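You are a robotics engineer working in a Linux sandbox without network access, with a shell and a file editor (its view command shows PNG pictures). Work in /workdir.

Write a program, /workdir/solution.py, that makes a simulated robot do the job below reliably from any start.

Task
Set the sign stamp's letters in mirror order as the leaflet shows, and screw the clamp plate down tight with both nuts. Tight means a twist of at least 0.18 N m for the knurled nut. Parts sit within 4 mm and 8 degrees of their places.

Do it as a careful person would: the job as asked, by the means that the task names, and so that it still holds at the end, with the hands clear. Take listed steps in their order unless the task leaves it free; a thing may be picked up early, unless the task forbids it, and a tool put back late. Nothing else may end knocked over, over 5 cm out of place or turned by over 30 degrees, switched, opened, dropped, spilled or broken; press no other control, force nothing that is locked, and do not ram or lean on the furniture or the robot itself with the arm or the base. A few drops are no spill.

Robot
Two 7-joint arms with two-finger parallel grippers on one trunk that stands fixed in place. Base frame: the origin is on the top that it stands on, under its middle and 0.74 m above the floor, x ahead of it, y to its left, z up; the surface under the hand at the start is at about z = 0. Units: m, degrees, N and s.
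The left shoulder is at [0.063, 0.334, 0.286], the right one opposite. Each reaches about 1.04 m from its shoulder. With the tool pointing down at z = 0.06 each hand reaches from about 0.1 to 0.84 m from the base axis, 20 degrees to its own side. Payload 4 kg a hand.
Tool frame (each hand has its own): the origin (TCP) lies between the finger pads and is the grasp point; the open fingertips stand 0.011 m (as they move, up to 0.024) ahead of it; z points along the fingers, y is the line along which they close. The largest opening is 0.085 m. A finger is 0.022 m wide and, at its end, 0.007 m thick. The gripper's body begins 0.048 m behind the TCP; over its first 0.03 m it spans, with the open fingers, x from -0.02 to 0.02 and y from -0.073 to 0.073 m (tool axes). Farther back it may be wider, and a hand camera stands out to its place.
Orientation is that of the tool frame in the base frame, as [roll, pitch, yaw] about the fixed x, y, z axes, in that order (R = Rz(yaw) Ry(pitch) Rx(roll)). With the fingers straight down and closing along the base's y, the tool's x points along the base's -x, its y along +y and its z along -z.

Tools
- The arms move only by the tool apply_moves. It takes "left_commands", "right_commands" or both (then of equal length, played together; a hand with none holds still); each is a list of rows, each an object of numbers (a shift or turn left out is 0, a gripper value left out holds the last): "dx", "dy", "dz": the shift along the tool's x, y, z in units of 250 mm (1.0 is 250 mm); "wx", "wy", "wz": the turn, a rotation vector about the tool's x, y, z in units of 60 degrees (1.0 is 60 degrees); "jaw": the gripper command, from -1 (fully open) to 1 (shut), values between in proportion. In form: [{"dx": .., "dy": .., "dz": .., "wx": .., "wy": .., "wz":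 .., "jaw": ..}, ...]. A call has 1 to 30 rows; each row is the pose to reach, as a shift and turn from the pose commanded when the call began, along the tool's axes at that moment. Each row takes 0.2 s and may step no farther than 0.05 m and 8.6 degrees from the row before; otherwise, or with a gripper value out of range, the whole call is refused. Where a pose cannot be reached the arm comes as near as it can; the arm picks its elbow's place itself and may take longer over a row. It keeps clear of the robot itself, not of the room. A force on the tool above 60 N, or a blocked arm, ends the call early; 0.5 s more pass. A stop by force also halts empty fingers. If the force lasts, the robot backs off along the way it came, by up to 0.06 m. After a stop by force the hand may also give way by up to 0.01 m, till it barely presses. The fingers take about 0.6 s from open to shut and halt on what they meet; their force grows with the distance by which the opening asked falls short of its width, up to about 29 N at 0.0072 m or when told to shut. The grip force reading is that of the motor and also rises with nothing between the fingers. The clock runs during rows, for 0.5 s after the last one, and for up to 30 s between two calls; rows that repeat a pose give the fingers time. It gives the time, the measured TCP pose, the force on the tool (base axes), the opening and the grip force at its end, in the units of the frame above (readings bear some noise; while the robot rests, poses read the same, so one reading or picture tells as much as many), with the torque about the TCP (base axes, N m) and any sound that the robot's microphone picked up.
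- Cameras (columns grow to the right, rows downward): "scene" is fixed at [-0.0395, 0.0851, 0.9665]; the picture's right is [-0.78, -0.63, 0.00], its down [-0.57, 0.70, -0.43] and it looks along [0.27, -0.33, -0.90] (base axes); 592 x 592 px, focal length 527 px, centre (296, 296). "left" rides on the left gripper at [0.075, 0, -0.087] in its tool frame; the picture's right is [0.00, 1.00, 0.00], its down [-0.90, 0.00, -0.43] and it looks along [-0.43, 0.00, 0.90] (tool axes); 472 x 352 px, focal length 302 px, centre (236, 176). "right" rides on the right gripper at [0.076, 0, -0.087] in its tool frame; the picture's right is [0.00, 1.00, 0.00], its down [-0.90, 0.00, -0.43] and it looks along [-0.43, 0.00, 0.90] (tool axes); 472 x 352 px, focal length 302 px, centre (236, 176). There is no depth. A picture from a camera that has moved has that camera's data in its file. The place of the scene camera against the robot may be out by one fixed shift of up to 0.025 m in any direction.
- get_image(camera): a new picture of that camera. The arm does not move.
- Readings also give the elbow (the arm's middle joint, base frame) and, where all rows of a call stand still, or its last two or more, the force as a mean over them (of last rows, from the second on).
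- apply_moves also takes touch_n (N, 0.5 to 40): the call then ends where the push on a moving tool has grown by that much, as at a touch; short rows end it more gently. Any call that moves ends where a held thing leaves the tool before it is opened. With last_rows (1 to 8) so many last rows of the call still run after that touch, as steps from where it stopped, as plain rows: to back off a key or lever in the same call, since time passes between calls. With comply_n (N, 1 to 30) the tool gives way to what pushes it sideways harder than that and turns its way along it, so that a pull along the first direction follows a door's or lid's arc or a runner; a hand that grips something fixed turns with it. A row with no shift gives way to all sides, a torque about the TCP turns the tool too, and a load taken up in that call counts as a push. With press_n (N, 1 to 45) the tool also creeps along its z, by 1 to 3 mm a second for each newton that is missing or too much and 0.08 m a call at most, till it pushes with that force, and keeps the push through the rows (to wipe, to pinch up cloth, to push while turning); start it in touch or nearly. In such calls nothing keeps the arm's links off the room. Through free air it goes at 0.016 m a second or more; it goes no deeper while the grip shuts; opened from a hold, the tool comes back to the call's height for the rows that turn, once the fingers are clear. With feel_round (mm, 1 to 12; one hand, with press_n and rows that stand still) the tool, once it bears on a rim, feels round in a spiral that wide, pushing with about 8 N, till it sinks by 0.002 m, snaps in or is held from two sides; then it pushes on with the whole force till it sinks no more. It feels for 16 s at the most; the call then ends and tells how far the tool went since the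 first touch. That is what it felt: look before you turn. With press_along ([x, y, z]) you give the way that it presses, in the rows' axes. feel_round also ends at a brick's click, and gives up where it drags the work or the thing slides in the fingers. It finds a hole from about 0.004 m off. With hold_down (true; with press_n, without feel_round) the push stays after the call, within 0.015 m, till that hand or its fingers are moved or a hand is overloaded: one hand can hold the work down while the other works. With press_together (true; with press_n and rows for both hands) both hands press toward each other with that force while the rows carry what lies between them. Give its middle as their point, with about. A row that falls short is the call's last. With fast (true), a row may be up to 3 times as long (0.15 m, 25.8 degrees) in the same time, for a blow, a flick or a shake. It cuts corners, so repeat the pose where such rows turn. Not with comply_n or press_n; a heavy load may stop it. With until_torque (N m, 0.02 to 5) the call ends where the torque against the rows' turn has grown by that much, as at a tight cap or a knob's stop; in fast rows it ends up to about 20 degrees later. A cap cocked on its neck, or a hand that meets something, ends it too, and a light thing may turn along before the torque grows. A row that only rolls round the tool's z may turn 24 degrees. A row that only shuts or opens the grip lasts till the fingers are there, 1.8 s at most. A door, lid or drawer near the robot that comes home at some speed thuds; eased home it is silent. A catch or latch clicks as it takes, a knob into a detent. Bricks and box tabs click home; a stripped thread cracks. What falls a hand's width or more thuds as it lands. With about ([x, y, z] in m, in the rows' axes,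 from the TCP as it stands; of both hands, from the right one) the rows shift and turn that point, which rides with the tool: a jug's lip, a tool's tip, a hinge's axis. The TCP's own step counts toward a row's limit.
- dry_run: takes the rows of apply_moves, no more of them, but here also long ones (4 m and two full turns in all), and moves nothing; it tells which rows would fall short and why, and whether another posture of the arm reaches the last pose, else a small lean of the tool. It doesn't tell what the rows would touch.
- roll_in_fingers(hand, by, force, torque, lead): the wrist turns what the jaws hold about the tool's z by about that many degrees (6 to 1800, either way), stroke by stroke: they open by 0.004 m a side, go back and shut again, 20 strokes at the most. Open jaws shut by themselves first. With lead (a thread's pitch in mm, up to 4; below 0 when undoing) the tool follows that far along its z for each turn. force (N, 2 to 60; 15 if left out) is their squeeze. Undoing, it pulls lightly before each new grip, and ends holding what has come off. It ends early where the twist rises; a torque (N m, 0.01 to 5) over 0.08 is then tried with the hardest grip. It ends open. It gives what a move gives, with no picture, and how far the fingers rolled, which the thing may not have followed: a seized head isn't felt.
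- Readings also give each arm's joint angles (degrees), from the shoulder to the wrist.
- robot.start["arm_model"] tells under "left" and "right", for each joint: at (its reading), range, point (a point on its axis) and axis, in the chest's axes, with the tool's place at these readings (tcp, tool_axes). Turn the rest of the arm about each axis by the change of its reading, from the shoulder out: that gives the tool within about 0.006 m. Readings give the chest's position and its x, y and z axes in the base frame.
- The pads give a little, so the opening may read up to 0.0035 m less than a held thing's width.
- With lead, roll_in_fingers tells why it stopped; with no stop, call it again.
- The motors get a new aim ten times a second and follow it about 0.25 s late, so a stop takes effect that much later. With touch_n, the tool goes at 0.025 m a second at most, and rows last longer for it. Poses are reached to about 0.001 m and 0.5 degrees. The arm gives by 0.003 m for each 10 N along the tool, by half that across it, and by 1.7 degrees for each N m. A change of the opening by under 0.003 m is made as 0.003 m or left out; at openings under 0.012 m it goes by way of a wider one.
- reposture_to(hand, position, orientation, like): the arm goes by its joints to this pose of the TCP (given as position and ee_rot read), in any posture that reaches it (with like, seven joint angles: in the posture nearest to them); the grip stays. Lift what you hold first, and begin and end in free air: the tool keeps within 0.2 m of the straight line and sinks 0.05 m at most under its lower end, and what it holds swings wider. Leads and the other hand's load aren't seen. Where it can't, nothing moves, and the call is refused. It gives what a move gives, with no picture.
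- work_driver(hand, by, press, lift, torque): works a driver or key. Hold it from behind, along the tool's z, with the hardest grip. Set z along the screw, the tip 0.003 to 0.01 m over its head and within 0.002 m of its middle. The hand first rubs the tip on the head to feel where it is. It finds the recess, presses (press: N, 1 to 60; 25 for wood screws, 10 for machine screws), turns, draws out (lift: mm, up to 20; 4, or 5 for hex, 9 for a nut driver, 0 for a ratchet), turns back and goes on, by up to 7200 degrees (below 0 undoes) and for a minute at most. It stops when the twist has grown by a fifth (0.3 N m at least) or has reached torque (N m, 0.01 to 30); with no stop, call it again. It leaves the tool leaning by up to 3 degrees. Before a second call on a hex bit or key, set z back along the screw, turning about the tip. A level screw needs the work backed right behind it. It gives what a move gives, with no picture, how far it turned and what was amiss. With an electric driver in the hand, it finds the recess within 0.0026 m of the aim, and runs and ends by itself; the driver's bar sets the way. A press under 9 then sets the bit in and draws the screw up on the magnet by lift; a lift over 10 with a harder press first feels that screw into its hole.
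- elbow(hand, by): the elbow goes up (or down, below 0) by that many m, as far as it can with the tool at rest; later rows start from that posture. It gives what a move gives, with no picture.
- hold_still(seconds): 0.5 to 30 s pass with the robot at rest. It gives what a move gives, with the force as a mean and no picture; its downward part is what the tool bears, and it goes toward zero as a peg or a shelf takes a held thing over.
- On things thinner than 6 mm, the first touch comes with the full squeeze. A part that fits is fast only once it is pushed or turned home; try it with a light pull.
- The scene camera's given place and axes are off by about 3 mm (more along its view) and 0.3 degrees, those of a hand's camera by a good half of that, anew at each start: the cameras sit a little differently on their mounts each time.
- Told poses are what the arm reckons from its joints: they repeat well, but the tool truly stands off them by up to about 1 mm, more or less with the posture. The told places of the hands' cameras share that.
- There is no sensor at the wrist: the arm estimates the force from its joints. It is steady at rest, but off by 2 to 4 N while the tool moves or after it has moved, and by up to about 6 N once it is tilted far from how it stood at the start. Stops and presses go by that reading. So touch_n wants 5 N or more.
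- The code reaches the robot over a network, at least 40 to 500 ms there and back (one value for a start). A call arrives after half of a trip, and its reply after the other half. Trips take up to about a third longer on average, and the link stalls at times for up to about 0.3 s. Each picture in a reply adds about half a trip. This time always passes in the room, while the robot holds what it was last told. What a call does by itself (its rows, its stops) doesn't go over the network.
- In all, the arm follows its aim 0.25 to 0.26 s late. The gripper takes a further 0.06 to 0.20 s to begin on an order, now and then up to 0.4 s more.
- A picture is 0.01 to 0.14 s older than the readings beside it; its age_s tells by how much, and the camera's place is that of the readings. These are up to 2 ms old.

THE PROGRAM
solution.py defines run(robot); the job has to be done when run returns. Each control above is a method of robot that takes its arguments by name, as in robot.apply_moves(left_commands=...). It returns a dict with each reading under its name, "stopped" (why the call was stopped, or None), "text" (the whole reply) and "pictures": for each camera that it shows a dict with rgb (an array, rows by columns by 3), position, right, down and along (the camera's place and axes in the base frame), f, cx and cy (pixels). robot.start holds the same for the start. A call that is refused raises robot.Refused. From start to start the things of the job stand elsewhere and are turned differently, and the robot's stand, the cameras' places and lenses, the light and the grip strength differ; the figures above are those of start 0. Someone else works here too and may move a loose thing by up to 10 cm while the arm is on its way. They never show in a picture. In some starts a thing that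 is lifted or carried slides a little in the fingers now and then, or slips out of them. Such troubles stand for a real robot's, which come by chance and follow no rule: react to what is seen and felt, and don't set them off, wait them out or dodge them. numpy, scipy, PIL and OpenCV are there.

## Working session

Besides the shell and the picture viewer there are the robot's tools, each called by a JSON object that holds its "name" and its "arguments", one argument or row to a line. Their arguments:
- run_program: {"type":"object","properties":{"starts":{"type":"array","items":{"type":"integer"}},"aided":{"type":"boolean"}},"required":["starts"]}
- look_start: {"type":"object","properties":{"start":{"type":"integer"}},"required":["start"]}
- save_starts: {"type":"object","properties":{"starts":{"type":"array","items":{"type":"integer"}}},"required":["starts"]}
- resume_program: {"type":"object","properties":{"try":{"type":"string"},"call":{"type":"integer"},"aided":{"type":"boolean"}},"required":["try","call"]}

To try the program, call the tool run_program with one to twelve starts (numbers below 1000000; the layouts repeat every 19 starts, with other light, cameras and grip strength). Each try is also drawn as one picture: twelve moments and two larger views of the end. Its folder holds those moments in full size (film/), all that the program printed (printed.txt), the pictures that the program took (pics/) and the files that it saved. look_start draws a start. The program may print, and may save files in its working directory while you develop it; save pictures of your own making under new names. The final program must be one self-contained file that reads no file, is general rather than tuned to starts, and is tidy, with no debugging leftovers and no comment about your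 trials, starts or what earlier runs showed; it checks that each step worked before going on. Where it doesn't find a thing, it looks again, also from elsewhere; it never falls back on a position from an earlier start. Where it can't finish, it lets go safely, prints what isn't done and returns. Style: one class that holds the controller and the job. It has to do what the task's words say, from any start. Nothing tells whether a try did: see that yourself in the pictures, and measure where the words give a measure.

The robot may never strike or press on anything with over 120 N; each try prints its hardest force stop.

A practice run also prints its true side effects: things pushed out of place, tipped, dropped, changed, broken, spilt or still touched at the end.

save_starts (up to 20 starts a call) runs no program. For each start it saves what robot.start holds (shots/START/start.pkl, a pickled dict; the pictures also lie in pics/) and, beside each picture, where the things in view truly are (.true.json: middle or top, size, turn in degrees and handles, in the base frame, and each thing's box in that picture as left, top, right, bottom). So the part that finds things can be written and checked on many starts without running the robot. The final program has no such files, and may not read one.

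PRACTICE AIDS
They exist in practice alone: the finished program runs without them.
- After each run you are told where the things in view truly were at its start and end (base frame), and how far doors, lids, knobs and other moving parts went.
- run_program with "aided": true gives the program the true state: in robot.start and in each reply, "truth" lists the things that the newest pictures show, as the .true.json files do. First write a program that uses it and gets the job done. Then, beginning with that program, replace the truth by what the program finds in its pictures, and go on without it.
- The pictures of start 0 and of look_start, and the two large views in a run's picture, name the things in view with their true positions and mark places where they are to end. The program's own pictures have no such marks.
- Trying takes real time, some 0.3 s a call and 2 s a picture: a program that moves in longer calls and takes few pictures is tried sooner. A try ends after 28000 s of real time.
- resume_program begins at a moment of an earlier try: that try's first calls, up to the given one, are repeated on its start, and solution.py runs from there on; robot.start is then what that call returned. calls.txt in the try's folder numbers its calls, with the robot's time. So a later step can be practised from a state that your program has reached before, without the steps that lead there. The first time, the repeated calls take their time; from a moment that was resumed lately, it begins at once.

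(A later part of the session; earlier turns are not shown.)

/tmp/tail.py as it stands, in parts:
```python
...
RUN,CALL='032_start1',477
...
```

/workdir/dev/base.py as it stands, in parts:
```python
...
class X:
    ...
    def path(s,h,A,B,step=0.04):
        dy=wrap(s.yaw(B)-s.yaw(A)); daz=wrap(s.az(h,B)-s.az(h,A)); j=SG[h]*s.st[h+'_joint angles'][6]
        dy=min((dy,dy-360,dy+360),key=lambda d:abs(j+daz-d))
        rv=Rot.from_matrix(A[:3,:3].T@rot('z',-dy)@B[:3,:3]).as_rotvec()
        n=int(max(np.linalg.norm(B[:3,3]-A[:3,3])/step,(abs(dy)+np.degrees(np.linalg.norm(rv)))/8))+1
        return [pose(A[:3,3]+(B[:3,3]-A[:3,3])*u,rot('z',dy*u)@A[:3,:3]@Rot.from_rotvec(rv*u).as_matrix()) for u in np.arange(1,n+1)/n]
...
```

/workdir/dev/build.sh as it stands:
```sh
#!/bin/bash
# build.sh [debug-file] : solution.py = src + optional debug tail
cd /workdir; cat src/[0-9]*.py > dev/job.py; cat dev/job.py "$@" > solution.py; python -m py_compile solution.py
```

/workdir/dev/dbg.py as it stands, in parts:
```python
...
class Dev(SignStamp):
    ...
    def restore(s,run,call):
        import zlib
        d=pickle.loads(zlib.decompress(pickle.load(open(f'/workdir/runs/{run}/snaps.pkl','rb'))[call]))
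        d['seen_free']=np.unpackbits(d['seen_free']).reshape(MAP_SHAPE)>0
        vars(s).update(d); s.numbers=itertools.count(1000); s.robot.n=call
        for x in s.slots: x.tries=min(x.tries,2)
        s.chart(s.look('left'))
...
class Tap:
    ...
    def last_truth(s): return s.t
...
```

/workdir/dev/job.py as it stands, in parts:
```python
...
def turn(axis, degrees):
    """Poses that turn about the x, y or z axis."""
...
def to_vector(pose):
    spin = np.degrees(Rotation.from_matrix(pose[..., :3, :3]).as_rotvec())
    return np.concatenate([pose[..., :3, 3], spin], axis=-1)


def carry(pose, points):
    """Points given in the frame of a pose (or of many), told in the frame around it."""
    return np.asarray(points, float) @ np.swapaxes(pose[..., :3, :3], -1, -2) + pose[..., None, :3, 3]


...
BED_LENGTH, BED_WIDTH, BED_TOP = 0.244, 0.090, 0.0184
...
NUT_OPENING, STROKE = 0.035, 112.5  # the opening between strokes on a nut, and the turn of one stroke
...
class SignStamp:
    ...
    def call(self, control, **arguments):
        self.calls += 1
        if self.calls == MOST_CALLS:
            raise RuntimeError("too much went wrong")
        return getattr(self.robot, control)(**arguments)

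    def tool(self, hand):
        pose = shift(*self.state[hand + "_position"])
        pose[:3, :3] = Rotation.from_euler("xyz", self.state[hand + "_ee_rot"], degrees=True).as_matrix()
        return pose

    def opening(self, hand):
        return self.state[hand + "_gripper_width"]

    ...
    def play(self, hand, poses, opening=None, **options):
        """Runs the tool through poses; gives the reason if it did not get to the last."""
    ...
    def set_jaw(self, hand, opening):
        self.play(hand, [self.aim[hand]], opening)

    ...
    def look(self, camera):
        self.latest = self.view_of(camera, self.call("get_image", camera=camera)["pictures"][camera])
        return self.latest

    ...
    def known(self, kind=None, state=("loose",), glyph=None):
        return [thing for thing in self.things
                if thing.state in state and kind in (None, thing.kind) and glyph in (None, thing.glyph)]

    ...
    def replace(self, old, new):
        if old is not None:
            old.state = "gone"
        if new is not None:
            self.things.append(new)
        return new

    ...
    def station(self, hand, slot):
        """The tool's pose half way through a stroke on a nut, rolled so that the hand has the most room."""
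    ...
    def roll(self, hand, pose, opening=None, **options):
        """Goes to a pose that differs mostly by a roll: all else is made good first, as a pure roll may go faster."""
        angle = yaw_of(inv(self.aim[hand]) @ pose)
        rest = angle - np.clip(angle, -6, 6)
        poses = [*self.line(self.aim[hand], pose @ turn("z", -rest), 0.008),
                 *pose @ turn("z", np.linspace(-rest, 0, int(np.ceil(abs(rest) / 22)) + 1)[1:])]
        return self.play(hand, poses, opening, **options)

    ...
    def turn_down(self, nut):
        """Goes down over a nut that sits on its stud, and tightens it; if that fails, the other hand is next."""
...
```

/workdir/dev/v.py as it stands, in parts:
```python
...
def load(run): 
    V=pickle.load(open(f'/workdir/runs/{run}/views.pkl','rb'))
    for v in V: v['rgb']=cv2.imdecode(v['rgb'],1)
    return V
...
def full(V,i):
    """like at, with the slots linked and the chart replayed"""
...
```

View /workdir/runs/035_start65/film.png

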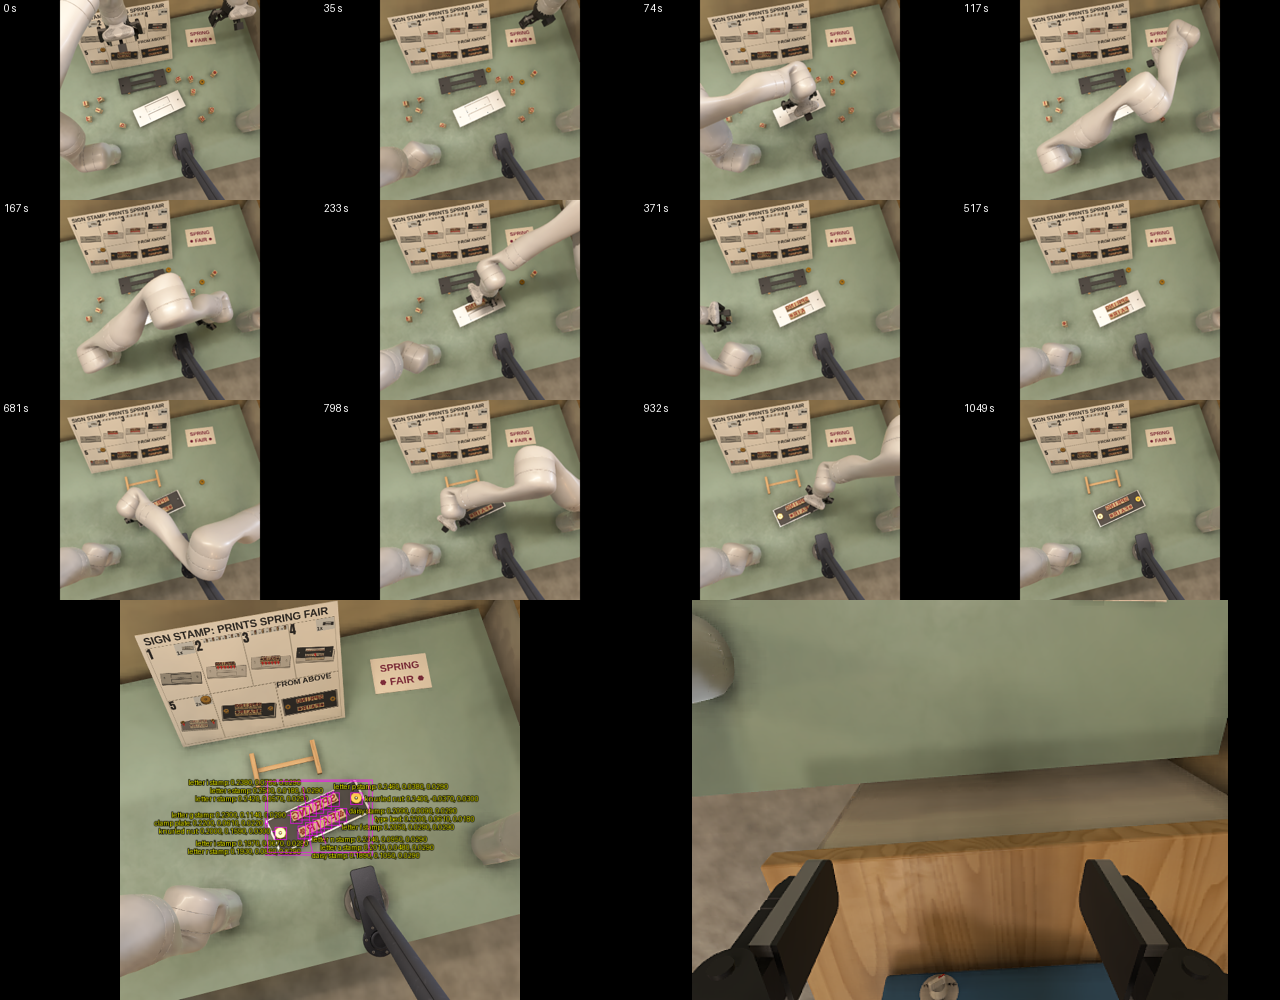

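```bash
cd /workdir && cat > dev/t33.py <<'E'
import sys; sys.path.insert(0,'/workdir/dev')
import pickle,cv2,numpy as np
from job import *
out=[]
for run in sys.argv[1:]:
    V=pickle.load(open(f'/workdir/runs/{run}/views.pkl','rb')); n=0
    for v in V:
        bed=[t for t in v['things'] if t['kind']=='bed']
        if not bed or any(t['state'] in('set','held') for t in v['things']) or v['hand']=='scene': continue
        img=cv2.imdecode(v['rgb'],1)
        xs,ys=np.meshgrid(np.linspace(-0.135,0.135,675),np.linspace(0.055,-0.055,275))
        P=carry(bed[0]['pose'],np.c_[xs.ravel(),ys.ravel(),np.full(xs.size,BED_TOP)])
        R=np.transpose([v['right'],v['down'],v['along']]); L=(P-v['position'])@R
        px=(np.array([v['cx'],v['cy']])+v['f']*L[:,:2]/L[:,2:]-0.5).reshape(275,675,2).astype(np.float32)
        ok=((px>0)&(px<[472,352])).all(-1).mean()
        if ok>0.97 and L[:,2].mean()<0.3 and n<4:
            out.append(cv2.remap(img,px[...,0],px[...,1],cv2.INTER_CUBIC)[...,::-1]); n+=1
while len(out)%2: out.append(0*out[0])
cv2.imwrite('/workdir/dev/a.png',np.vstack([np.hstack(out[i:i+2]) for i in range(0,len(out),2)]))
E
python dev/t33.py 035_start65 035_start58
```

```text
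(no output)
```

View /workdir/dev/a.png

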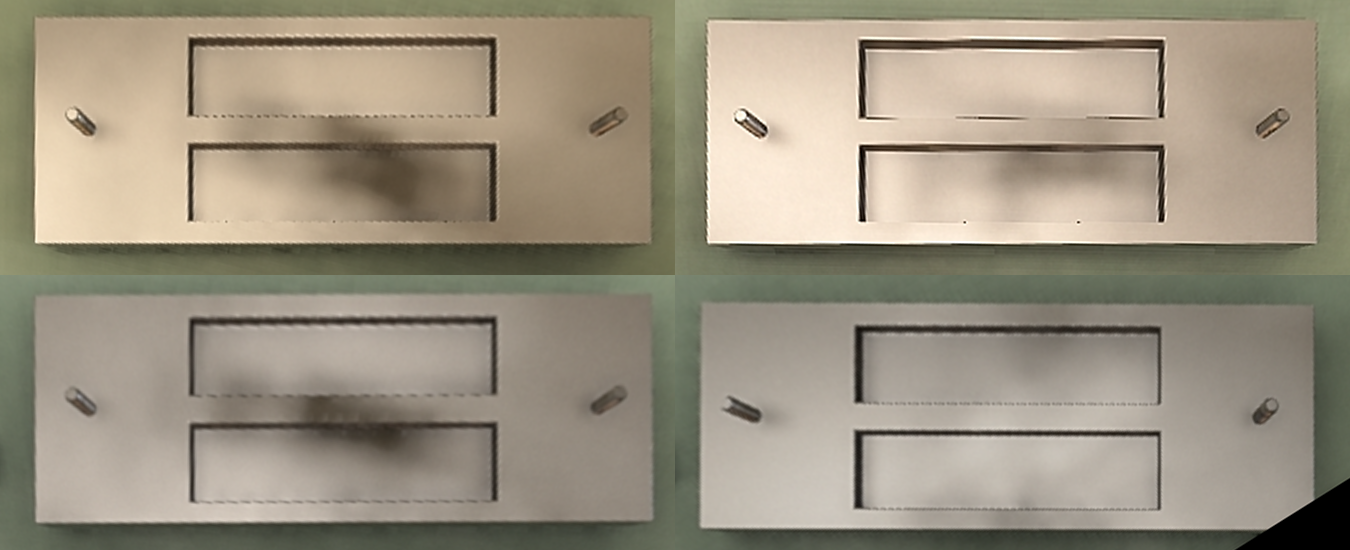

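```bash
cd /workdir && cat dev/t26.py; for r in runs/035_*; do echo $r $(grep -E " stroke " $r/log.txt | awk '{print $4, $NF}' | awk '{printf "%s %.1f\n",$1,28*8/(24-$2)}' | uniq | tr '\n' ' '); done; grep -E " stroke |turn_down" runs/035_start69/log.txt | cut -c1-110 | sed -n '1,60p'; tail -3 runs/035_start69/calls.txt | cut -c1-300
```

```text
import pickle,glob,numpy as np,sys,re
for f in sorted(glob.glob('/workdir/runs/*/views.pkl')):
    r=f.split('/')[-2]
    if r[:3] not in sys.argv[1:]: continue
    V=pickle.load(open(f,'rb')); F={'left':[],'right':[]}; Y=[]
    for v in V:
        for t in v['things']:
            if t['state']=='held' and t['kind']=='stamp': F[t['hand']].append(v['state'][t['hand']+'_finger_force'])
        if any(t['kind']=='plate' and t['state']=='set' for t in v['things']):
            Y+=[t['yaw'] for t in v.get('truth') or () if 'bed' in t['name']]
    L=open(f[:-9]+'log.txt').read(); n=[len(re.findall('stroke',p)) for p in L.split('turn_down')[1:]]
    if Y: print(r,{k:round(float(np.median(x)),1) for k,x in F.items() if x},'bed turn',round(Y[-1]-Y[0],1),'strokes',n,re.findall(r'seat_nut (\w+)',L))
runs/035_start58 right 41.6 right 41.4
runs/035_start65 right 43.6 right 43.7 right 44.2
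runs/035_start66 right 35.9 right 35.5 right 35.7
runs/035_start67 right 40.8 left 41.1 right 41.1
runs/035_start68 right 25.9
runs/035_start69 right 43.5 left 43.2 right 44.1
runs/035_start73 right 24.8 left 24.7 right 24.7
runs/035_start75 right 23.4 right 24.3 right 23.7
403  693.2 turn_down nut:None:set
413  710.9  stroke right 26.1 26.1 j [87.0, 68.0, 50.0, 51.0, -46.0, 77.0, -36.0] sq 18.85
417  718.1  stroke right 25.5 25.5 j [87.0, 67.0, 48.0, 52.0, -45.0, 76.0, -25.0] sq 18.85
421  724.8  stroke right 24.4 24.1 j [86.0, 67.0, 46.0, 51.0, -43.0, 75.0, -14.0] sq 18.85
425  730.9  stroke right 24.4 24.1 j [90.0, 71.0, 60.0, 52.0, -57.0, 81.0, -32.0] sq 18.85
429  738.6  stroke right 24.1 24.1 j [86.0, 67.0, 45.0, 51.0, -43.0, 75.0, -15.0] sq 18.85
433  745.1  stroke right 24.1 24.1 j [89.0, 71.0, 60.0, 51.0, -56.0, 81.0, -32.0] sq 18.85
437  752.0  stroke right 24.1 24.1 j [86.0, 67.0, 45.0, 51.0, -43.0, 75.0, -14.0] sq 18.85
441  758.4  stroke right 24.1 24.1 j [89.0, 71.0, 61.0, 51.0, -57.0, 81.0, -32.0] sq 18.85
445  765.6  stroke right 24.1 24.1 j [86.0, 67.0, 46.0, 52.0, -43.0, 75.0, -14.0] sq 18.85
449  772.0  stroke right 24.1 24.1 j [90.0, 71.0, 61.0, 52.0, -57.0, 81.0, -32.0] sq 18.85
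453  778.5  stroke right 24.1 24.1 j [86.0, 67.0, 46.0, 51.0, -44.0, 76.0, -14.0] sq 18.85
457  784.4  stroke right 24.1 24.1 j [90.0, 71.0, 61.0, 52.0, -57.0, 81.0, -32.0] sq 18.85
461  790.9  stroke right 24.1 24.1 j [86.0, 67.0, 47.0, 51.0, -44.0, 75.0, -14.0] sq 18.85
465  796.9  stroke right 24.1 24.1 j [90.0, 71.0, 62.0, 52.0, -58.0, 81.0, -32.0] sq 18.85
469  803.5  stroke right 24.1 24.1 j [86.0, 67.0, 47.0, 52.0, -44.0, 75.0, -14.0] sq 18.85
473  809.5  stroke right 24.1 24.1 j [90.0, 71.0, 62.0, 52.0, -58.0, 81.0, -32.0] sq 18.85
477  817.0  stroke right 24.1 24.1 j [86.0, 67.0, 47.0, 51.0, -44.0, 76.0, -14.0] sq 18.85
481  823.0  stroke right 24.1 24.1 j [90.0, 71.0, 62.0, 52.0, -58.0, 81.0, -32.0] sq 18.85
485  830.0  stroke right 24.1 26.1 j [86.0, 67.0, 48.0, 51.0, -45.0, 76.0, -13.0] sq 18.85
489  837.9  stroke right 25.5 25.2 j [88.0, 69.0, 54.0, 52.0, -50.0, 78.0, -45.0] sq 18.85
493  845.6  stroke right 26.1 24.4 j [88.0, 69.0, 53.0, 52.0, -50.0, 78.0, -34.0] sq 18.85
497  854.2  stroke right 24.4 26.1 j [84.0, 65.0, 38.0, 51.0, -36.0, 72.0, -17.0] sq 18.85
518  885.2 turn_down nut:None:set
528  900.4  stroke left 25.2 24.1 j [6.0, 46.0, -57.0, 125.0, 60.0, 44.0, -3.0] sq 18.81
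532  907.0  stroke left 24.1 24.1 j [15.0, 38.0, -42.0, 126.0, 48.0, 34.0, -15.0] sq 18.81
536  912.9  stroke left 24.1 24.1 j [7.0, 44.0, -55.0, 125.0, 58.0, 42.0, -2.0] sq 18.81
540  919.9  stroke left 26.1 26.1 j [19.0, 36.0, -36.0, 126.0, 42.0, 31.0, -8.0] sq 18.81
544  926.2  stroke left 25.5 25.2 j [7.0, 45.0, -56.0, 125.0, 59.0, 43.0, 9.0] sq 18.81
548  932.4  stroke left 24.1 24.1 j [15.0, 38.0, -42.0, 126.0, 48.0, 34.0, 8.0] sq 18.81
552  939.2  stroke left 24.1 24.1 j [23.0, 34.0, -30.0, 126.0, 36.0, 28.0, -2.0] sq 18.81
556  947.1  stroke left 24.1 24.1 j [14.0, 39.0, -44.0, 126.0, 50.0, 35.0, 7.0] sq 18.81
560  953.5  stroke left 24.1 24.1 j [22.0, 34.0, -31.0, 126.0, 38.0, 29.0, -4.0] sq 18.81
564  959.3  stroke left 24.1 24.1 j [12.0, 40.0, -47.0, 125.0, 52.0, 37.0, 4.0] sq 18.81
568  965.9  stroke left 24.1 24.1 j [22.0, 35.0, -32.0, 126.0, 38.0, 29.0, -5.0] sq 18.81
572  971.7  stroke left 24.1 24.1 j [11.0, 41.0, -49.0, 126.0, 54.0, 38.0, 3.0] sq 18.81
576  978.0  stroke left 24.1 24.1 j [22.0, 34.0, -31.0, 126.0, 37.0, 29.0, -3.0] sq 18.81
580  984.1  stroke left 24.1 24.1 j [13.0, 39.0, -45.0, 125.0, 50.0, 36.0, 6.0] sq 18.81
584  990.7  stroke left 24.1 24.1 j [23.0, 34.0, -30.0, 126.0, 37.0, 29.0, -3.0] sq 18.81
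588  997.1  stroke left 24.1 24.1 j [15.0, 38.0, -42.0, 126.0, 48.0, 34.0, 8.0] sq 18.81
592 1003.5  stroke left 24.1 24.1 j [23.0, 34.0, -30.0, 125.0, 36.0, 29.0, -2.0] sq 18.81
596 1009.9  stroke left 24.1 24.1 j [14.0, 39.0, -44.0, 126.0, 49.0, 35.0, 8.0] sq 18.81
600 1016.4  stroke left 24.1 25.5 j [21.0, 35.0, -32.0, 126.0, 38.0, 29.0, -4.0] sq 18.81
604 1023.8  stroke left 24.4 26.1 j [7.0, 44.0, -55.0, 126.0, 58.0, 42.0, 10.0] sq 18.81
605 1025.3 turn_down nut:None:set
617 1045.9  stroke right 26.1 24.9 j [89.0, 69.0, 57.0, 53.0, -53.0, 78.0, -32.0] sq 18.92
621 1052.4  stroke right 24.9 25.5 j [88.0, 69.0, 55.0, 52.0, -52.0, 78.0, -22.0] sq 18.92
625 1059.3  stroke right 24.9 25.5 j [88.0, 68.0, 53.0, 53.0, -50.0, 77.0, -11.0] sq 18.92
636 1073.0 s apply_moves
637 1073.1 s dry_run
638 1076.8 s apply_moves
```

```bash
cd /workdir && grep STEP runs/035_start75/log.txt | tail -2; cat > dev/x11.py <<'E'
class X(Dev):
    def do_job(s):
        s.restore(RUN,CALL)
        for nut in s.known('nut',('set',)): s.turn_down(nut)
    def tighten(s,hand,station):
        def yaws():
            s.look(hand); T=s.robot.last_truth(); T=T.get('things',T) if isinstance(T,dict) else T
            return [(t['name'][:7],t['yaw']) for t in T if 'nut' in t['name'] or 'bed' in t['name']]
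        # find the flats without turning anything
        best=[]
        for a in np.arange(-50,-4,7.5):
            p=station@turn('z',a); s.roll(hand,p,NUT_OPENING); s.play(hand,[p,p],0.0); best.append((s.opening(hand),a)); s.set_jaw(hand,NUT_OPENING)
        print(hand,[(round(w*1e3,1),a) for w,a in best])
        w=min(best)[0]; a=[a for x,a in best if x<w+0.0003][0]
        p=station@turn('z',a); s.roll(hand,p,NUT_OPENING); s.play(hand,[p,p,p],NUT_OPENING); m0=np.array(s.state[hand+'_moment']); print('free',m0,yaws())
        s.play(hand,[p,p],0.0); print('grip',s.state[hand+'_finger_force'])
        for d in (0,1,2,3,4,5,6,8,10,12,14,16,18,20,23,26):
            q=p@turn('z',d); s.play(hand,[q]*4)
            print(d,'Mz %.3f'%(s.state[hand+'_moment'][2]-m0[2]),'w %.1f'%(s.opening(hand)*1e3),yaws())
        s.set_jaw(hand,NUT_OPENING); s.play(hand,[q]*3); print('free again %.3f'%(s.state[hand+'_moment'][2]-m0[2]),yaws())
        return True
Dev=X
E
```

```text
666 1099.9 STEP
672 1107.2 STEP
```

```bash
cd /workdir && (cat dev/dbg.py; echo "RUN,CALL='035_start75',672"; cat dev/x11.py) > /tmp/tail.py && bash dev/build.sh /tmp/tail.py && echo ok
```

```text
ok
```

{"name": "resume_program", "arguments": {
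  "try": "035_start75",
  "call": 672,
  "aided": true
}}

```text
start 75: the program ran to its end; ended at 1255 s after 137 calls; force stops 0; side effects: none; picture: runs/036_start75/film.png
truly, at the start (base frame, m): type bed middle [0.174, 0.016, 0.018], turned 104.0 degrees; letter s stamp middle [0.463, -0.111, 0.019], turned 156.0 degrees; letter p stamp middle [0.278, 0.197, 0.019], turned 1.0 degrees; letter r stamp middle [0.195, -0.251, 0.019], turned -137.0 degrees; letter i stamp middle [0.316, 0.116, 0.019], turned -177.0 degrees; letter n stamp middle [0.501, -0.216, 0.019], turned -44.0 degrees; letter g stamp middle [0.282, -0.162, 0.019], turned 120.0 degrees; daisy stamp middle [0.144, 0.176, 0.019], turned 74.0 degrees; letter f stamp middle [0.238, 0.391, 0.019], turned -55.0 degrees; letter a stamp middle [0.46, 0.273, 0.019], turned -110.0 degrees; letter i stamp middle [0.393, 0.396, 0.019], turned 154.0 degrees; letter r stamp middle [0.33, -0.213, 0.019], turned -67.0 degrees; daisy stamp middle [0.319, -0.01, 0.019], turned -174.0 degrees; clamp plate middle [0.42, 0.048, 0.017], turned -90.0 degrees; knurled nut middle [0.332, 0.227, 0.005], turned -13.0 degrees; knurled nut middle [0.524, -0.152, 0.005], turned -5.0 degrees
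truly, at the end (base frame, m): type bed middle [0.174, 0.014, 0.018], turned 103.0 degrees; letter s stamp middle [0.205, -0.029, 0.029], turned -77.0 degrees; letter p stamp middle [0.201, -0.009, 0.029], turned -77.0 degrees; letter r stamp middle [0.146, 0.038, 0.029], turned -77.0 degrees; letter i stamp middle [0.192, 0.029, 0.029], turned -77.0 degrees; letter n stamp middle [0.187, 0.048, 0.029], turned 103.0 degrees; letter g stamp middle [0.182, 0.067, 0.029], turned -77.0 degrees; daisy stamp middle [0.164, -0.038, 0.029], turned 103.0 degrees; letter f stamp middle [0.16, -0.019, 0.029], turned -77.0 degrees; letter a stamp middle [0.155, 0.0, 0.029], turned -77.0 degrees; letter i stamp middle [0.151, 0.019, 0.029], turned 103.0 degrees; letter r stamp middle [0.196, 0.01, 0.029], turned -77.0 degrees; daisy stamp middle [0.142, 0.057, 0.029], turned -77.0 degrees; clamp plate middle [0.173, 0.013, 0.022], turned -77.0 degrees; knurled nut middle [0.197, -0.083, 0.03], turned 46.0 degrees; knurled nut middle [0.15, 0.112, 0.03], turned -18.0 degrees
Mz 0.030 w 25.3 [('type be', 103.0), ('knurled', 47.0), ('knurled', -17.0)]
10 Mz 0.100 w 25.6 [('type be', 103.0), ('knurled', 47.0), ('knurled', -17.0)]
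12 Mz 0.220 w 25.6 [('type be', 103.0), ('knurled', 47.0), ('knurled', -17.0)]
14 Mz 0.100 w 25.6 [('type be', 103.0), ('knurled', 47.0), ('knurled', -17.0)]
16 Mz 0.100 w 26.0 [('type be', 103.0), ('knurled', 46.0), ('knurled', -17.0)]
18 Mz -0.100 w 26.0 [('type be', 103.0), ('knurled', 46.0), ('knurled', -17.0)]
20 Mz 0.080 w 26.0 [('type be', 103.0), ('knurled', 46.0), ('knurled', -17.0)]
23 Mz 0.010 w 26.0 [('type be', 103.0), ('knurled', 46.0), ('knurled', -17.0)]
26 Mz -0.020 w 25.6 [('type be', 103.0), ('knurled', 46.0), ('knurled', -17.0)]
free again -0.150 [('type be', 103.0), ('knurled', 46.0), ('knurled', -17.0)]
right [(25.6, np.float64(-50.0)), (26.0, np.float64(-42.5)), (26.0, np.float64(-35.0)), (25.3, np.float64(-27.5)), (24.3, np.float64(-20.0)), (24.9, np.float64(-12.5)), (25.6, np.float64(-5.0))]
free [-0.02  0.11  0.05] [('type be', 103.0), ('knurled', 46.0), ('knurled', -17.0)]
grip 24.2
0 Mz -0.130 w 24.3 [('type be', 103.0), ('knurled', 46.0), ('knurled', -17.0)]
1 Mz -0.060 w 24.3 [('type be', 103.0), ('knurled', 46.0), ('knurled', -17.0)]
2 Mz 0.070 w 23.9 [('type be', 103.0), ('knurled', 46.0), ('knurled', -17.0)]
3 Mz 0.030 w 23.9 [('type be', 103.0), ('knurled', 46.0), ('knurled', -17.0)]
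4 Mz 0.030 w 23.9 [('type be', 103.0), ('knurled', 46.0), ('knurled', -17.0)]
5 Mz 0.000 w 23.9 [('type be', 103.0), ('knurled', 46.0), ('knurled', -17.0)]
6 Mz 0.090 w 24.3 [('type be', 103.0), ('knurled', 46.0), ('knurled', -17.0)]
8 Mz 0.370 w 24.9 [('type be', 103.0), ('knurled', 46.0), ('knurled', -18.0)]
10 Mz 0.280 w 24.9 [('type be', 103.0), ('knurled', 46.0), ('knurled', -18.0)]
12 Mz 0.340 w 25.3 [('type be', 103.0), ('knurled', 46.0), ('knurled', -18.0)]
14 Mz 0.150 w 25.3 [('type be', 103.0), ('knurled', 46.0), ('knurled', -18.0)]
16 Mz 0.270 w 25.6 [('type be', 103.0), ('knurled', 46.0), ('knurled', -18.0)]
18 Mz 0.240 w 25.6 [('type be', 103.0), ('knurled', 46.0), ('knurled', -18.0)]
20 Mz 0.030 w 25.6 [('type be', 103.0), ('knurled', 46.0), ('knurled', -18.0)]
23 Mz 0.010 w 26.0 [('type be', 103.0), ('knurled', 46.0), ('knurled', -18.0)]
26 Mz 0.010 w 26.0 [('type be', 103.0), ('knurled', 46.0), ('knurled', -18.0)]
free again 0.030 [('type be', 103.0), ('knurled', 46.0), ('knurled', -18.0)]
Done: the letters are set, the plate is on and both nuts are tight.
end t 1254.5 cpu 3
```

```bash
cd /workdir && head -20 runs/036_start75/printed.txt | cut -c1-150; python - <<'E'
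s=open('dev/x11.py').read()
a=s.index("        p=station@turn('z',a); s.roll(hand,p,NUT_OPENING); s.play(hand,[p,p,p]"); b=s.index("        return True")
s=s[:a]+'''        def mean(q,n=14):
            out=[]
            for _ in range(n): s.play(hand,[q]); out.append(s.state[hand+'_moment'][2])
            return np.mean(out)
        p=station@turn('z',a); s.roll(hand,p,NUT_OPENING); s.play(hand,[p,p,p],NUT_OPENING); m0=mean(p,24)
        s.play(hand,[p,p],0.0); out=[]
        for d in (0,3,5,6,7,8,9,10,12,15,19):
            q=p@turn('z',d); s.play(hand,[q]*2); out.append('%d:%.2f/%.1f'%(d,mean(q)-m0,s.opening(hand)*1e3))
        f=s.state[hand+'_finger_force']; s.set_jaw(hand,NUT_OPENING); print(hand,f,'zero %.2f'%m0,*out,'free again %.2f'%(mean(q,24)-m0),yaws())
'''+s[b:]
s=s.replace("        print(hand,[(round(w*1e3,1),a) for w,a in best])\n","")
open('dev/x11.py','w').write(s)
E
(cat dev/dbg.py; echo "MOST_CALLS=99999; RUN,CALL='035_start75',672"; cat dev/x11.py) > /tmp/tail.py && bash dev/build.sh /tmp/tail.py && echo ok
```

```text
right [(24.3, np.float64(-50.0)), (25.6, np.float64(-42.5)), (26.0, np.float64(-35.0)), (26.0, np.float64(-27.5)), (25.3, np.float64(-20.0)), (24.3, n
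free [-0.01  0.03  0.13] [('type be', 104.0), ('knurled', 48.0), ('knurled', -17.0)]
grip 23.5
0 Mz 0.260 w 24.3 [('type be', 104.0), ('knurled', 48.0), ('knurled', -17.0)]
1 Mz 0.170 w 24.9 [('type be', 103.0), ('knurled', 48.0), ('knurled', -17.0)]
2 Mz 0.420 w 24.9 [('type be', 103.0), ('knurled', 47.0), ('knurled', -17.0)]
3 Mz 0.320 w 24.9 [('type be', 103.0), ('knurled', 47.0), ('knurled', -17.0)]
4 Mz 0.140 w 24.9 [('type be', 103.0), ('knurled', 47.0), ('knurled', -17.0)]
5 Mz 0.020 w 25.3 [('type be', 103.0), ('knurled', 47.0), ('knurled', -17.0)]
6 Mz 0.230 w 25.3 [('type be', 103.0), ('knurled', 47.0), ('knurled', -17.0)]
8 Mz 0.030 w 25.3 [('type be', 103.0), ('knurled', 47.0), ('knurled', -17.0)]
10 Mz 0.100 w 25.6 [('type be', 103.0), ('knurled', 47.0), ('knurled', -17.0)]
12 Mz 0.220 w 25.6 [('type be', 103.0), ('knurled', 47.0), ('knurled', -17.0)]
14 Mz 0.100 w 25.6 [('type be', 103.0), ('knurled', 47.0), ('knurled', -17.0)]
16 Mz 0.100 w 26.0 [('type be', 103.0), ('knurled', 46.0), ('knurled', -17.0)]
18 Mz -0.100 w 26.0 [('type be', 103.0), ('knurled', 46.0), ('knurled', -17.0)]
20 Mz 0.080 w 26.0 [('type be', 103.0), ('knurled', 46.0), ('knurled', -17.0)]
23 Mz 0.010 w 26.0 [('type be', 103.0), ('knurled', 46.0), ('knurled', -17.0)]
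26 Mz -0.020 w 25.6 [('type be', 103.0), ('knurled', 46.0), ('knurled', -17.0)]
free again -0.150 [('type be', 103.0), ('knurled', 46.0), ('knurled', -17.0)]
ok
```

{"name": "resume_program", "arguments": {
  "try": "035_start75",
  "call": 672,
  "aided": true
}}

```text
start 75: the program ran to its end; ended at 1585 s after 495 calls; force stops 0; side effects: none; picture: runs/037_start75/film.png
truly, at the start (base frame, m): type bed middle [0.174, 0.016, 0.018], turned 104.0 degrees; letter s stamp middle [0.463, -0.111, 0.019], turned 156.0 degrees; letter p stamp middle [0.278, 0.197, 0.019], turned 1.0 degrees; letter r stamp middle [0.195, -0.251, 0.019], turned -137.0 degrees; letter i stamp middle [0.316, 0.116, 0.019], turned -177.0 degrees; letter n stamp middle [0.501, -0.216, 0.019], turned -44.0 degrees; letter g stamp middle [0.282, -0.162, 0.019], turned 120.0 degrees; daisy stamp middle [0.144, 0.176, 0.019], turned 74.0 degrees; letter f stamp middle [0.238, 0.391, 0.019], turned -55.0 degrees; letter a stamp middle [0.46, 0.273, 0.019], turned -110.0 degrees; letter i stamp middle [0.393, 0.396, 0.019], turned 154.0 degrees; letter r stamp middle [0.33, -0.213, 0.019], turned -67.0 degrees; daisy stamp middle [0.319, -0.01, 0.019], turned -174.0 degrees; clamp plate middle [0.42, 0.048, 0.017], turned -90.0 degrees; knurled nut middle [0.332, 0.227, 0.005], turned -13.0 degrees; knurled nut middle [0.524, -0.152, 0.005], turned -5.0 degrees
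truly, at the end (base frame, m): type bed middle [0.174, 0.015, 0.018], turned 103.0 degrees; letter s stamp middle [0.206, -0.029, 0.029], turned -77.0 degrees; letter p stamp middle [0.201, -0.009, 0.029], turned -77.0 degrees; letter r stamp middle [0.147, 0.038, 0.029], turned -77.0 degrees; letter i stamp middle [0.192, 0.029, 0.029], turned -77.0 degrees; letter n stamp middle [0.187, 0.048, 0.029], turned 103.0 degrees; letter g stamp middle [0.183, 0.067, 0.029], turned -77.0 degrees; daisy stamp middle [0.165, -0.038, 0.029], turned 103.0 degrees; letter f stamp middle [0.16, -0.019, 0.029], turned -77.0 degrees; letter a stamp middle [0.156, 0.0, 0.029], turned -77.0 degrees; letter i stamp middle [0.151, 0.019, 0.029], turned 103.0 degrees; letter r stamp middle [0.196, 0.01, 0.029], turned -77.0 degrees; daisy stamp middle [0.142, 0.057, 0.029], turned -77.0 degrees; clamp plate middle [0.174, 0.014, 0.022], turned -77.0 degrees; knurled nut middle [0.197, -0.083, 0.03], turned 43.0 degrees; knurled nut middle [0.151, 0.112, 0.03], turned -22.0 degrees
right 23.8 zero 0.09 0:-0.17/24.3 3:-0.03/23.9 5:0.04/24.3 6:0.09/24.3 7:0.13/24.3 8:0.14/24.3 9:0.14/24.3 10:0.18/24.3 12:0.10/24.9 15:-0.04/24.9 19:0.09/25.3 free again -0.06 [('type be', 104.0), ('knurled', 43.0), ('knurled', -17.0)]
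right 23.9 zero -0.06 0:-0.17/24.3 3:0.21/23.9 5:0.28/24.3 6:0.25/24.3 7:0.29/24.3 8:0.29/24.3 9:0.23/24.3 10:0.29/24.3 12:0.23/24.9 15:0.24/24.9 19:0.11/25.3 free again 0.15 [('type be', 103.0), ('knurled', 43.0), ('knurled', -22.0)]
Done: the letters are set, the plate is on and both nuts are tight.
end t 1585.2 cpu 2
```

```bash
cd /workdir; grep -nE "STEP|turn_down|seat_nut" runs/035_start65/log.txt | tail -14; ls dev/ | tr '\n' ' '; grep -l "moment" dev/*.py runs/*/solution.py 2>/dev/null | tr '\n' ' '; grep -l "roll_in_fingers" dev/*.py runs/*/solution.py | tr '\n' ' '
```

```text
284:421  629.4 STEP
286:424  631.7 STEP
289:429  639.4 seat_nut right the left nut
297:439  652.6 STEP
298:439  652.6 turn_down nut:None:set
322:530  818.3 STEP
324:533  821.2 STEP
327:538  828.9 seat_nut right the right nut
335:548  843.2 STEP
336:548  843.2 turn_down nut:None:set
360:639 1002.8 STEP
361:639 1002.8 turn_down nut:None:set
367:658 1035.3 STEP
375:665 1043.2 STEP
a.png b.png ba.pkl ba.py ba2.py base.py build.sh collect.py data.py dbg.py ed.py ev.sh geo.py glyph_out.pkl glyphs.pkl grid.py job.py job_before_tidy.py kin.py lay.py layouts.json lg.sh lint.py m.py m0.png m1.png m2.png m3.png mont.py show.py t1.py t10.py t11.py t12.py t13.py t14.py t15.py t16.py t17.py t18.py t19.py t2.py t20.py t21.py t22.py t23.py t24.py t25.py t26.py t27.py t28.py t29.py t3.py t30.py t31.py t32.py t33.py t4.py t5.py t6.pkl t6.py t7.py t8.py t9.py tidy1.py tidy2.py tr.py v.py x1.py x10.py x11.py x2.py x3.py x4.py x5.py x6.py x7.py x8.py x9.py dev/base.py dev/x1.py dev/x11.py dev/x3.py dev/x7.py dev/x9.py runs/005_start0/solution.py runs/006_start0/solution.py runs/007_start0/solution.py runs/008_start0/solution.py runs/009_start0/solution.py runs/010_start0/solution.py runs/011_start0/solution.py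 runs/016_start0/solution.py runs/017_start0/solution.py runs/019_start0/solution.py runs/020_start0/solution.py runs/029_start44/solution.py runs/032_start1/solution.py runs/032_start12/solution.py runs/032_start2/solution.py runs/032_start5/solution.py runs/032_start6/solution.py runs/032_start7/solution.py runs/036_start75/solution.py runs/037_start75/solution.py dev/x1.py runs/007_start0/solution.py runs/008_start0/solution.py runs/009_start0/solution.py runs/015_start0/solution.py runs/015_start2/solution.py runs/016_start0/solution.py runs/017_start0/solution.py runs/018_start0/solution.py 
```

```bash
cd /workdir && cat dev/x1.py | head -60; for r in 007 008 009 016 017 019 020; do echo "== $r"; grep -iE "roll|twist|torque|Mz|mom" runs/${r}_start0/printed.txt | cut -c1-260 | head -12; done
```

```text
def run(robot):
    s=SignStamp(robot); h='left'; np.set_printoptions(precision=2,suppress=True,linewidth=200)
    T=s.tool(h)
    s.set_jaw(h,.035)
    st=flat(*T[:2,3],yaw_of(T@DOWN),.025+.003+s.fingertip(.026))@DOWN@turn('z',-60)
    R=lambda a:st@turn('z',a)
    def rd(goal):
        e=to_vector(inv(goal)@s.tool(h)); return '%5.1f %5.2f w%.1f'%(e[5],s.state[h+'_moment'][2],s.opening(h)*1e3)
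    def ang(): return to_vector(inv(st)@s.tool(h))[5]
    def back(to):
        a=ang(); s.play(h,[R(a)]+[R(x) for x in np.linspace(a,to-6,int(abs(a-to+6)/22)+2)[1:]]+[R(to-6),R(to)],.035)
    for k in range(21):
        back(-55); s.set_jaw(h,0)
        A=s.tool(h); P=[A@turn('z',x) for x in (20,42,64,84,98,106,110,110)]
        r=s.play(h,P); a=rd(P[-1]); s.set_jaw(h,.035); print(k,'t%.0f'%s.state['t'],a,'|',rd(P[-1]),((s.tool(h)-st)[:3,3]*1e3).round(1),round(s.state[h+'_joint angles'][2]),r or '')
    for jaw in (.035,0,0):
        back(-10); s.set_jaw(h,jaw); A=s.tool(h); o=[]
        for x in range(10):
            G=s.tool(h)@turn('z',2); s.play(h,[G]*2); o.append(rd(G))
        print(jaw,' |'.join(o)); s.set_jaw(h,.035)
    back(-30); s.state=robot.roll_in_fingers(hand=h,by=60,lead=1,torque=.28,force=15); print(s.state['stopped'],s.state.get('fingers rolled'),s.state['t'])
    s.lift(h,.07); robot.get_image(camera=h)
== 007
roll 81 right t 204.4 p [0.3142, -0.0204, 0.0599] err [-0.2  0.6 -2.7] [  -0.9    0.1 -109.8] j [81.2, 40.0, 45.4, 116.0, -43.9, 42.0, -170.3] w 0.0372 0.1 F [0.8, 0.6, 1.6] [-0.07, 0.17, 0.15] None {'fingers rolled': 790.0, 'strokes': 5}
left_moment: [0.05, -0.3, -0.03]
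right_moment: [-0.07, 0.17, 0.15]
fingers rolled: 790.0
roll 80 right t 272.9 p [0.3128, -0.0208, 0.0612] err [-1.6  0.2 -1.4] [  1.8   0.4 159.6] j [67.0, 34.4, 24.2, 115.9, -26.4, 34.1, -96.2] w 0.0 23.4 F [-0.5, 1.4, 0.3] [-0.15, -0.03, 0.2] the grip shut on nothing {'fingers rolled': 665.0, 'strokes': 5}
roll 3 right t 275.1 p [0.3128, -0.0208, 0.0612] err [-1.6  0.2 -1.4] [  1.8   0.4 159.6] j [67.0, 34.4, 24.2, 115.9, -26.4, 34.1, -96.3] w 0.0 23.7 F [-0.4, 1.2, 0.1] [-0.14, 0.0, 0.17] the jaws are shut, and hold nothing {'fingers rolled': 0.0, 'strokes': 0}
roll 3 right t 277.4 p [0.3128, -0.0208, 0.0612] err [-1.6  0.2 -1.4] [  1.8   0.4 159.6] j [67.0, 34.4, 24.2, 115.9, -26.4, 34.1, -96.3] w 0.0 23.2 F [-0.3, 1.4, 0.2] [-0.19, -0.03, 0.2] the jaws are shut, and hold nothing {'fingers rolled': 0.0, 'strokes': 0
roll 3 right t 279.6 p [0.3128, -0.0208, 0.0612] err [-1.6  0.2 -1.4] [  1.8   0.4 159.6] j [67.0, 34.4, 24.2, 115.9, -26.4, 34.1, -96.3] w 0.0 23.7 F [-0.4, 1.2, 0.2] [-0.15, -0.04, 0.19] the jaws are shut, and hold nothing {'fingers rolled': 0.0, 'strokes': 
== 008
roll 120 right t 146.1 p [0.3138, -0.0203, 0.0589] err [-0.6  0.7 -3.2] [ 0.  -0.1 -0. ] j [35.3, 36.1, -21.1, 113.6, 21.5, 34.2, -102.8] w 0.0239 29.1 F [-0.7, 1.3, 1.1] [-0.12, 0.07, 0.11] None {}
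roll -240 right t 152.0 p [0.314, -0.0205, 0.0598] err [ 0.2 -0.2  0.9] [ 0.4 -0.2 -0.2] j [7.5, 64.8, -77.7, 112.5, 70.0, 70.2, 94.4] w 0.0364 0.1 F [0.1, 0.8, 0.0] [-0.11, 0.03, 0.33] None {}
roll 240 right t 156.6 p [0.3139, -0.0201, 0.0588] err [0.1 0.2 1.6] [ 0.4 -0.1  0.1] j [85.0, 43.0, 52.1, 115.8, -49.1, 46.2, -35.4] w 0.026 28.5 F [-3.1, 1.0, 2.0] [-0.03, 0.13, 0.2] None {}
roll -240 right t 161.6 p [0.3145, -0.0206, 0.0575] err [ 0.7 -0.3  0.3] [ 0.2 -0.3 -0.1] j [12.9, 51.4, -59.8, 112.9, 58.0, 52.7, 104.1] w 0.0356 0.1 F [0.4, 1.4, 0.7] [-0.18, 0.21, 0.08] None {}
roll 240 right t 164.5 p [0.3143, -0.0206, 0.0576] err [ 0.5 -0.3  2.1] [  -0.1    0.  -177.4] j [36.0, 36.2, -20.1, 113.6, 20.8, 33.8, 75.3] w 0.0239 28.8 F [0.1, 2.2, 0.7] [-0.21, -0.08, 0.3] stopped in row 5 (right hand): the torque grew by the amount asked
roll 2 right t 165.5 p [0.3143, -0.0206, 0.0576] err [0. 0. 0.] [-0.   0.  -0.1] j [36.3, 36.0, -19.6, 113.7, 20.3, 33.6, 73.8] w 0.0239 28.8 F [0.2, 1.4, 0.7] [-0.15, -0.05, 0.3] None {}
roll 2 right t 166.3 p [0.3142, -0.0207, 0.0575] err [-0.1 -0.1 -0.1] [-0.   0.   0.1] j [36.7, 35.9, -19.0, 113.7, 19.8, 33.5, 72.2] w 0.0239 28.6 F [0.2, 1.1, 0.7] [-0.22, 0.01, 0.33] None {}
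roll 2 right t 167.1 p [0.3142, -0.0207, 0.0575] err [-0.1 -0.1 -0.1] [-0.   0.  -0.1] j [37.0, 35.9, -18.6, 113.7, 19.3, 33.4, 70.8] w 0.0239 28.8 F [0.0, 1.0, 0.9] [-0.22, 0.05, 0.34] None {}
roll 2 right t 167.9 p [0.3142, -0.0207, 0.0575] err [-0.1 -0.1 -0.1] [-0.   0.   0.1] j [37.4, 35.8, -18.0, 113.8, 18.7, 33.3, 69.2] w 0.0239 28.8 F [-0.3, 1.2, 1.2] [-0.2, 0.01, 0.33] None {}
roll 2 right t 168.7 p [0.3142, -0.0207, 0.0575] err [-0.1 -0.1 -0.1] [-0.1  0.  -0.1] j [37.8, 35.7, -17.5, 113.8, 18.2, 33.2, 67.9] w 0.0239 28.8 F [0.1, 0.9, 0.7] [-0.2, 0.15, 0.32] None {}
roll 2 right t 169.5 p [0.3142, -0.0207, 0.0575] err [-0.1 -0.1 -0.1] [-0.1  0.  -0. ] j [38.1, 35.6, -17.0, 113.8, 17.6, 33.1, 66.3] w 0.0239 28.3 F [-0.4, 1.3, 0.9] [-0.14, 0.1, 0.34] None {}
roll 2 right t 170.3 p [0.3142, -0.0207, 0.0575] err [-0.1 -0.1 -0.1] [-0.1  0.  -0.2] j [38.4, 35.5, -16.5, 113.8, 17.1, 33.0, 65.0] w 0.0239 28.8 F [-1.1, 1.9, 0.9] [-0.14, 0.09, 0.35] None {}
== 009
rif right t 253.3 p [0.3139, -0.021, 0.0529] err [ 0.4 -0.7 -2.6] [  -0.7    0.9 -159.9] j [84.0, 42.7, 50.1, 116.7, -49.6, 43.7, -171.6] w 0.0372 0.0 F [0.0, 0.7, 0.5] [-0.21, -0.03, 0.01] None {'fingers rolled': 920.0, 'strokes': 6}
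rif right t 331.8 p [0.314, -0.0217, 0.0517] err [ 0.5 -1.4 -3.8] [  0.9   0.  105.1] j [67.9, 35.9, 25.0, 116.2, -27.7, 32.8, -97.4] w 0.0364 0.1 F [0.1, 0.8, 1.2] [-0.15, 0.23, 0.23] the twist at the wrist rose to the torque asked for {'fingers rolled': 850.
fingers rolled: 850.0
stopped: the twist at the wrist rose to the torque asked for
roll -60 right t 333.3 p [0.3141, -0.0219, 0.0518] err [ 0.1 -0.2  0.1] [-0.1 -0.1 -0.6] j [51.7, 34.4, 2.3, 115.5, -3.3, 29.6, -60.1] w 0.0364 0.0 F [0.7, 1.5, 0.3] [-0.18, 0.11, 0.23] None {}
roll 10 right t 334.1 p [0.3136, -0.0214, 0.0519] err [-0.4  0.3  0.2] [ 0.  -0.  -0.2] j [54.0, 34.3, 5.3, 115.6, -6.6, 29.6, -67.5] w 0.0364 0.0 F [0.3, 1.4, 0.4] [-0.37, 0.26, 0.12] None {}
roll 1 right t 336.1 p [0.3138, -0.0213, 0.0517] err [-0.2  0.4  0. ] [ 0.  -0.1 -0.4] j [54.2, 34.3, 5.5, 115.6, -6.9, 29.6, -68.1] w 0.0244 28.4 F [-0.1, 1.2, 1.2] [-0.33, 0.22, 0.06] None {}
roll 1 right t 336.9 p [0.3136, -0.0211, 0.0517] err [-0.4  0.6  0. ] [ 0.  -0.1 -0. ] j [54.4, 34.3, 5.9, 115.6, -7.3, 29.7, -69.1] w 0.0244 28.5 F [-0.1, 1.3, 0.5] [-0.24, 0.25, 0.07] None {}
roll 1 right t 337.8 p [0.3137, -0.0212, 0.0517] err [-0.3  0.5  0. ] [ 0.  -0.2 -0.4] j [54.4, 34.3, 6.0, 115.6, -7.5, 29.7, -69.4] w 0.0244 29.0 F [-1.5, 2.9, 0.4] [-0.29, 0.16, 0.13] None {}
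roll 1 right t 338.6 p [0.3138, -0.0213, 0.0517] err [-0.2  0.4  0. ] [ 0.  -0.1 -0.4] j [54.6, 34.3, 6.2, 115.6, -7.8, 29.7, -70.0] w 0.0239 28.7 F [-0.3, 2.0, 0.5] [-0.36, 0.13, 0.15] None {}
roll 1 right t 339.4 p [0.3139, -0.0213, 0.0517] err [-0.1  0.4  0. ] [ 0.  -0.1 -0.6] j [54.8, 34.4, 6.5, 115.6, -8.1, 29.7, -70.6] w 0.0239 28.9 F [0.2, 1.5, 0.8] [-0.36, 0.16, 0.26] None {}
roll 1 right t 340.2 p [0.314, -0.0213, 0.0517] err [0.  0.4 0. ] [ 0.  -0.1 -0.6] j [55.0, 34.4, 6.8, 115.6, -8.4, 29.8, -71.4] w 0.0239 28.8 F [0.3, 1.3, 1.0] [-0.36, 0.14, 0.34] None {}
== 016
stroke 0 m0 -0.06 t519 e [-0.6 -0.3  0.2] yaw -37.2 Mz -0.07 F [-2. -0.  2.] w 0.0260 j3 27 j7 31 stopped in row 7 (left hand): the torque grew by the amount 
  step t520 e [ 0. -0.  0.] yaw -0.4 Mz 0.05 F [-2. -0.  2.] w 0.0260 j3 27 j7 32 
  step t521 e [0. 0. 0.] yaw -0.3 Mz -0.07 F [-1.  0.  1.] w 0.0260 j3 26 j7 33 
  step t522 e [0. 0. 0.] yaw -0.3 Mz -0.02 F [-1.  0.  0.] w 0.0260 j3 25 j7 35 
  step t524 e [0. 0. 0.] yaw -0.3 Mz -0.05 F [-0.  1.  0.] w 0.0260 j3 25 j7 36 
  step t525 e [ 0. -0.  0.] yaw -0.3 Mz -0.10 F [-0. -0.  0.] w 0.0260 j3 24 j7 38 
  step t526 e [-0.1  0.2 -0. ] yaw -0.5 Mz 0.05 F [-1.  0.  1.] w 0.0260 j3 24 j7 39 
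  step t527 e [-0.1  0.2 -0. ] yaw -0.4 Mz 0.19 F [-1. -0.  0.] w 0.0260 j3 23 j7 41 
stroke 1 m0 -0.19 t533 e [-0.2  0.1  0.1] yaw -83.7 Mz 0.11 F [-1. -0.  1.] w 0.0239 j3 51 j7 3 stopped in row 3 (left hand): the torque grew by the amount 
  step t534 e [0. 0. 0.] yaw -0.3 Mz 0.16 F [-1. -0.  0.] w 0.0239 j3 51 j7 5 
  step t536 e [ 0.1 -0.  -0. ] yaw -0.2 Mz 0.03 F [-1.  0. -0.] w 0.0239 j3 50 j7 6 
  step t537 e [ 0.1 -0.  -0. ] yaw -0.2 Mz -0.23 F [ 0. -0.  1.] w 0.0239 j3 50 j7 8 
== 017
== 019
== 020
right_moment: [-0.22, 0.04, 0.06]
```

```bash
cd /workdir && cat > dev/x12.py <<'E'
class X(Dev):
    def do_job(s):
        s.restore(RUN,CALL)
        s.turn_down([n for n in s.known('nut',('set',)) if not n.tight][0])
    def withdraw(s): pass
    def tighten(s,hand,station):
        def yaws():
            s.look(hand); T=s.robot.last_truth(); T=T.get('things',T) if isinstance(T,dict) else T
            n=min([t for t in T if 'nut' in t['name']],key=lambda t:norm(np.array(t['centre'][:2])-station[:2,3]))
            return n['yaw'],[t['yaw'] for t in T if 'bed' in t['name']][0]
        print('tight',super().tighten(hand,station),yaws())
        best=[]
        for a in np.arange(-50,-4,5):
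            p=station@turn('z',a); s.roll(hand,p,NUT_OPENING); s.play(hand,[p,p],0.022); best.append((s.opening(hand),a)); s.set_jaw(hand,NUT_OPENING)
        w=min(best)[0]; a=[a for x,a in best if x<w+0.0003][0]; print([round(x*1e3,1) for x,_ in best],a,yaws())
        M=[]
        for _ in range(8): s.state=s.call('hold_still',seconds=2); M.append(s.state[hand+'_moment'][2])
        print('hold',M)
        p=station@turn('z',a); D=np.arange(0,31,2); R={}
        for tag,jaw in (('open',NUT_OPENING),('shut',0.0),('open2',NUT_OPENING)):
            s.roll(hand,p@turn('z',-10),NUT_OPENING); s.play(hand,[p,p],comply_n=30.0) if 0 else s.roll(hand,p); s.play(hand,[p,p],jaw); out=[]
            for d in D:
                q=p@turn('z',d); s.play(hand,[q]*2); m=[]; l=[]
                for _ in range(8): s.play(hand,[q]); m.append(s.state[hand+'_moment'][2]); l.append(to_vector(inv(q)@s.tool(hand))[5])
                out.append((np.mean(m),np.mean(l),s.opening(hand)*1e3,*(yaws() if jaw==0 else (0,0))))
            R[tag]=np.array(out); s.set_jaw(hand,NUT_OPENING)
        for k,d in enumerate(D): print('%2d M %.2f (%.2f %.2f) lag %.2f (%.2f %.2f) w %.1f nut %d bed %d'%(d,R['shut'][k,0],R['open'][k,0],R['open2'][k,0],R['shut'][k,1],R['open'][k,1],R['open2'][k,1],*R['shut'][k,2:]))
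        return True
Dev=X
E
(cat dev/dbg.py; echo "MOST_CALLS=99999; NUT_FORCE=23.0; RUN,CALL='035_start65',439"; cat dev/x12.py) > /tmp/tail.py && bash dev/build.sh /tmp/tail.py && echo ok
```

```text
ok
```

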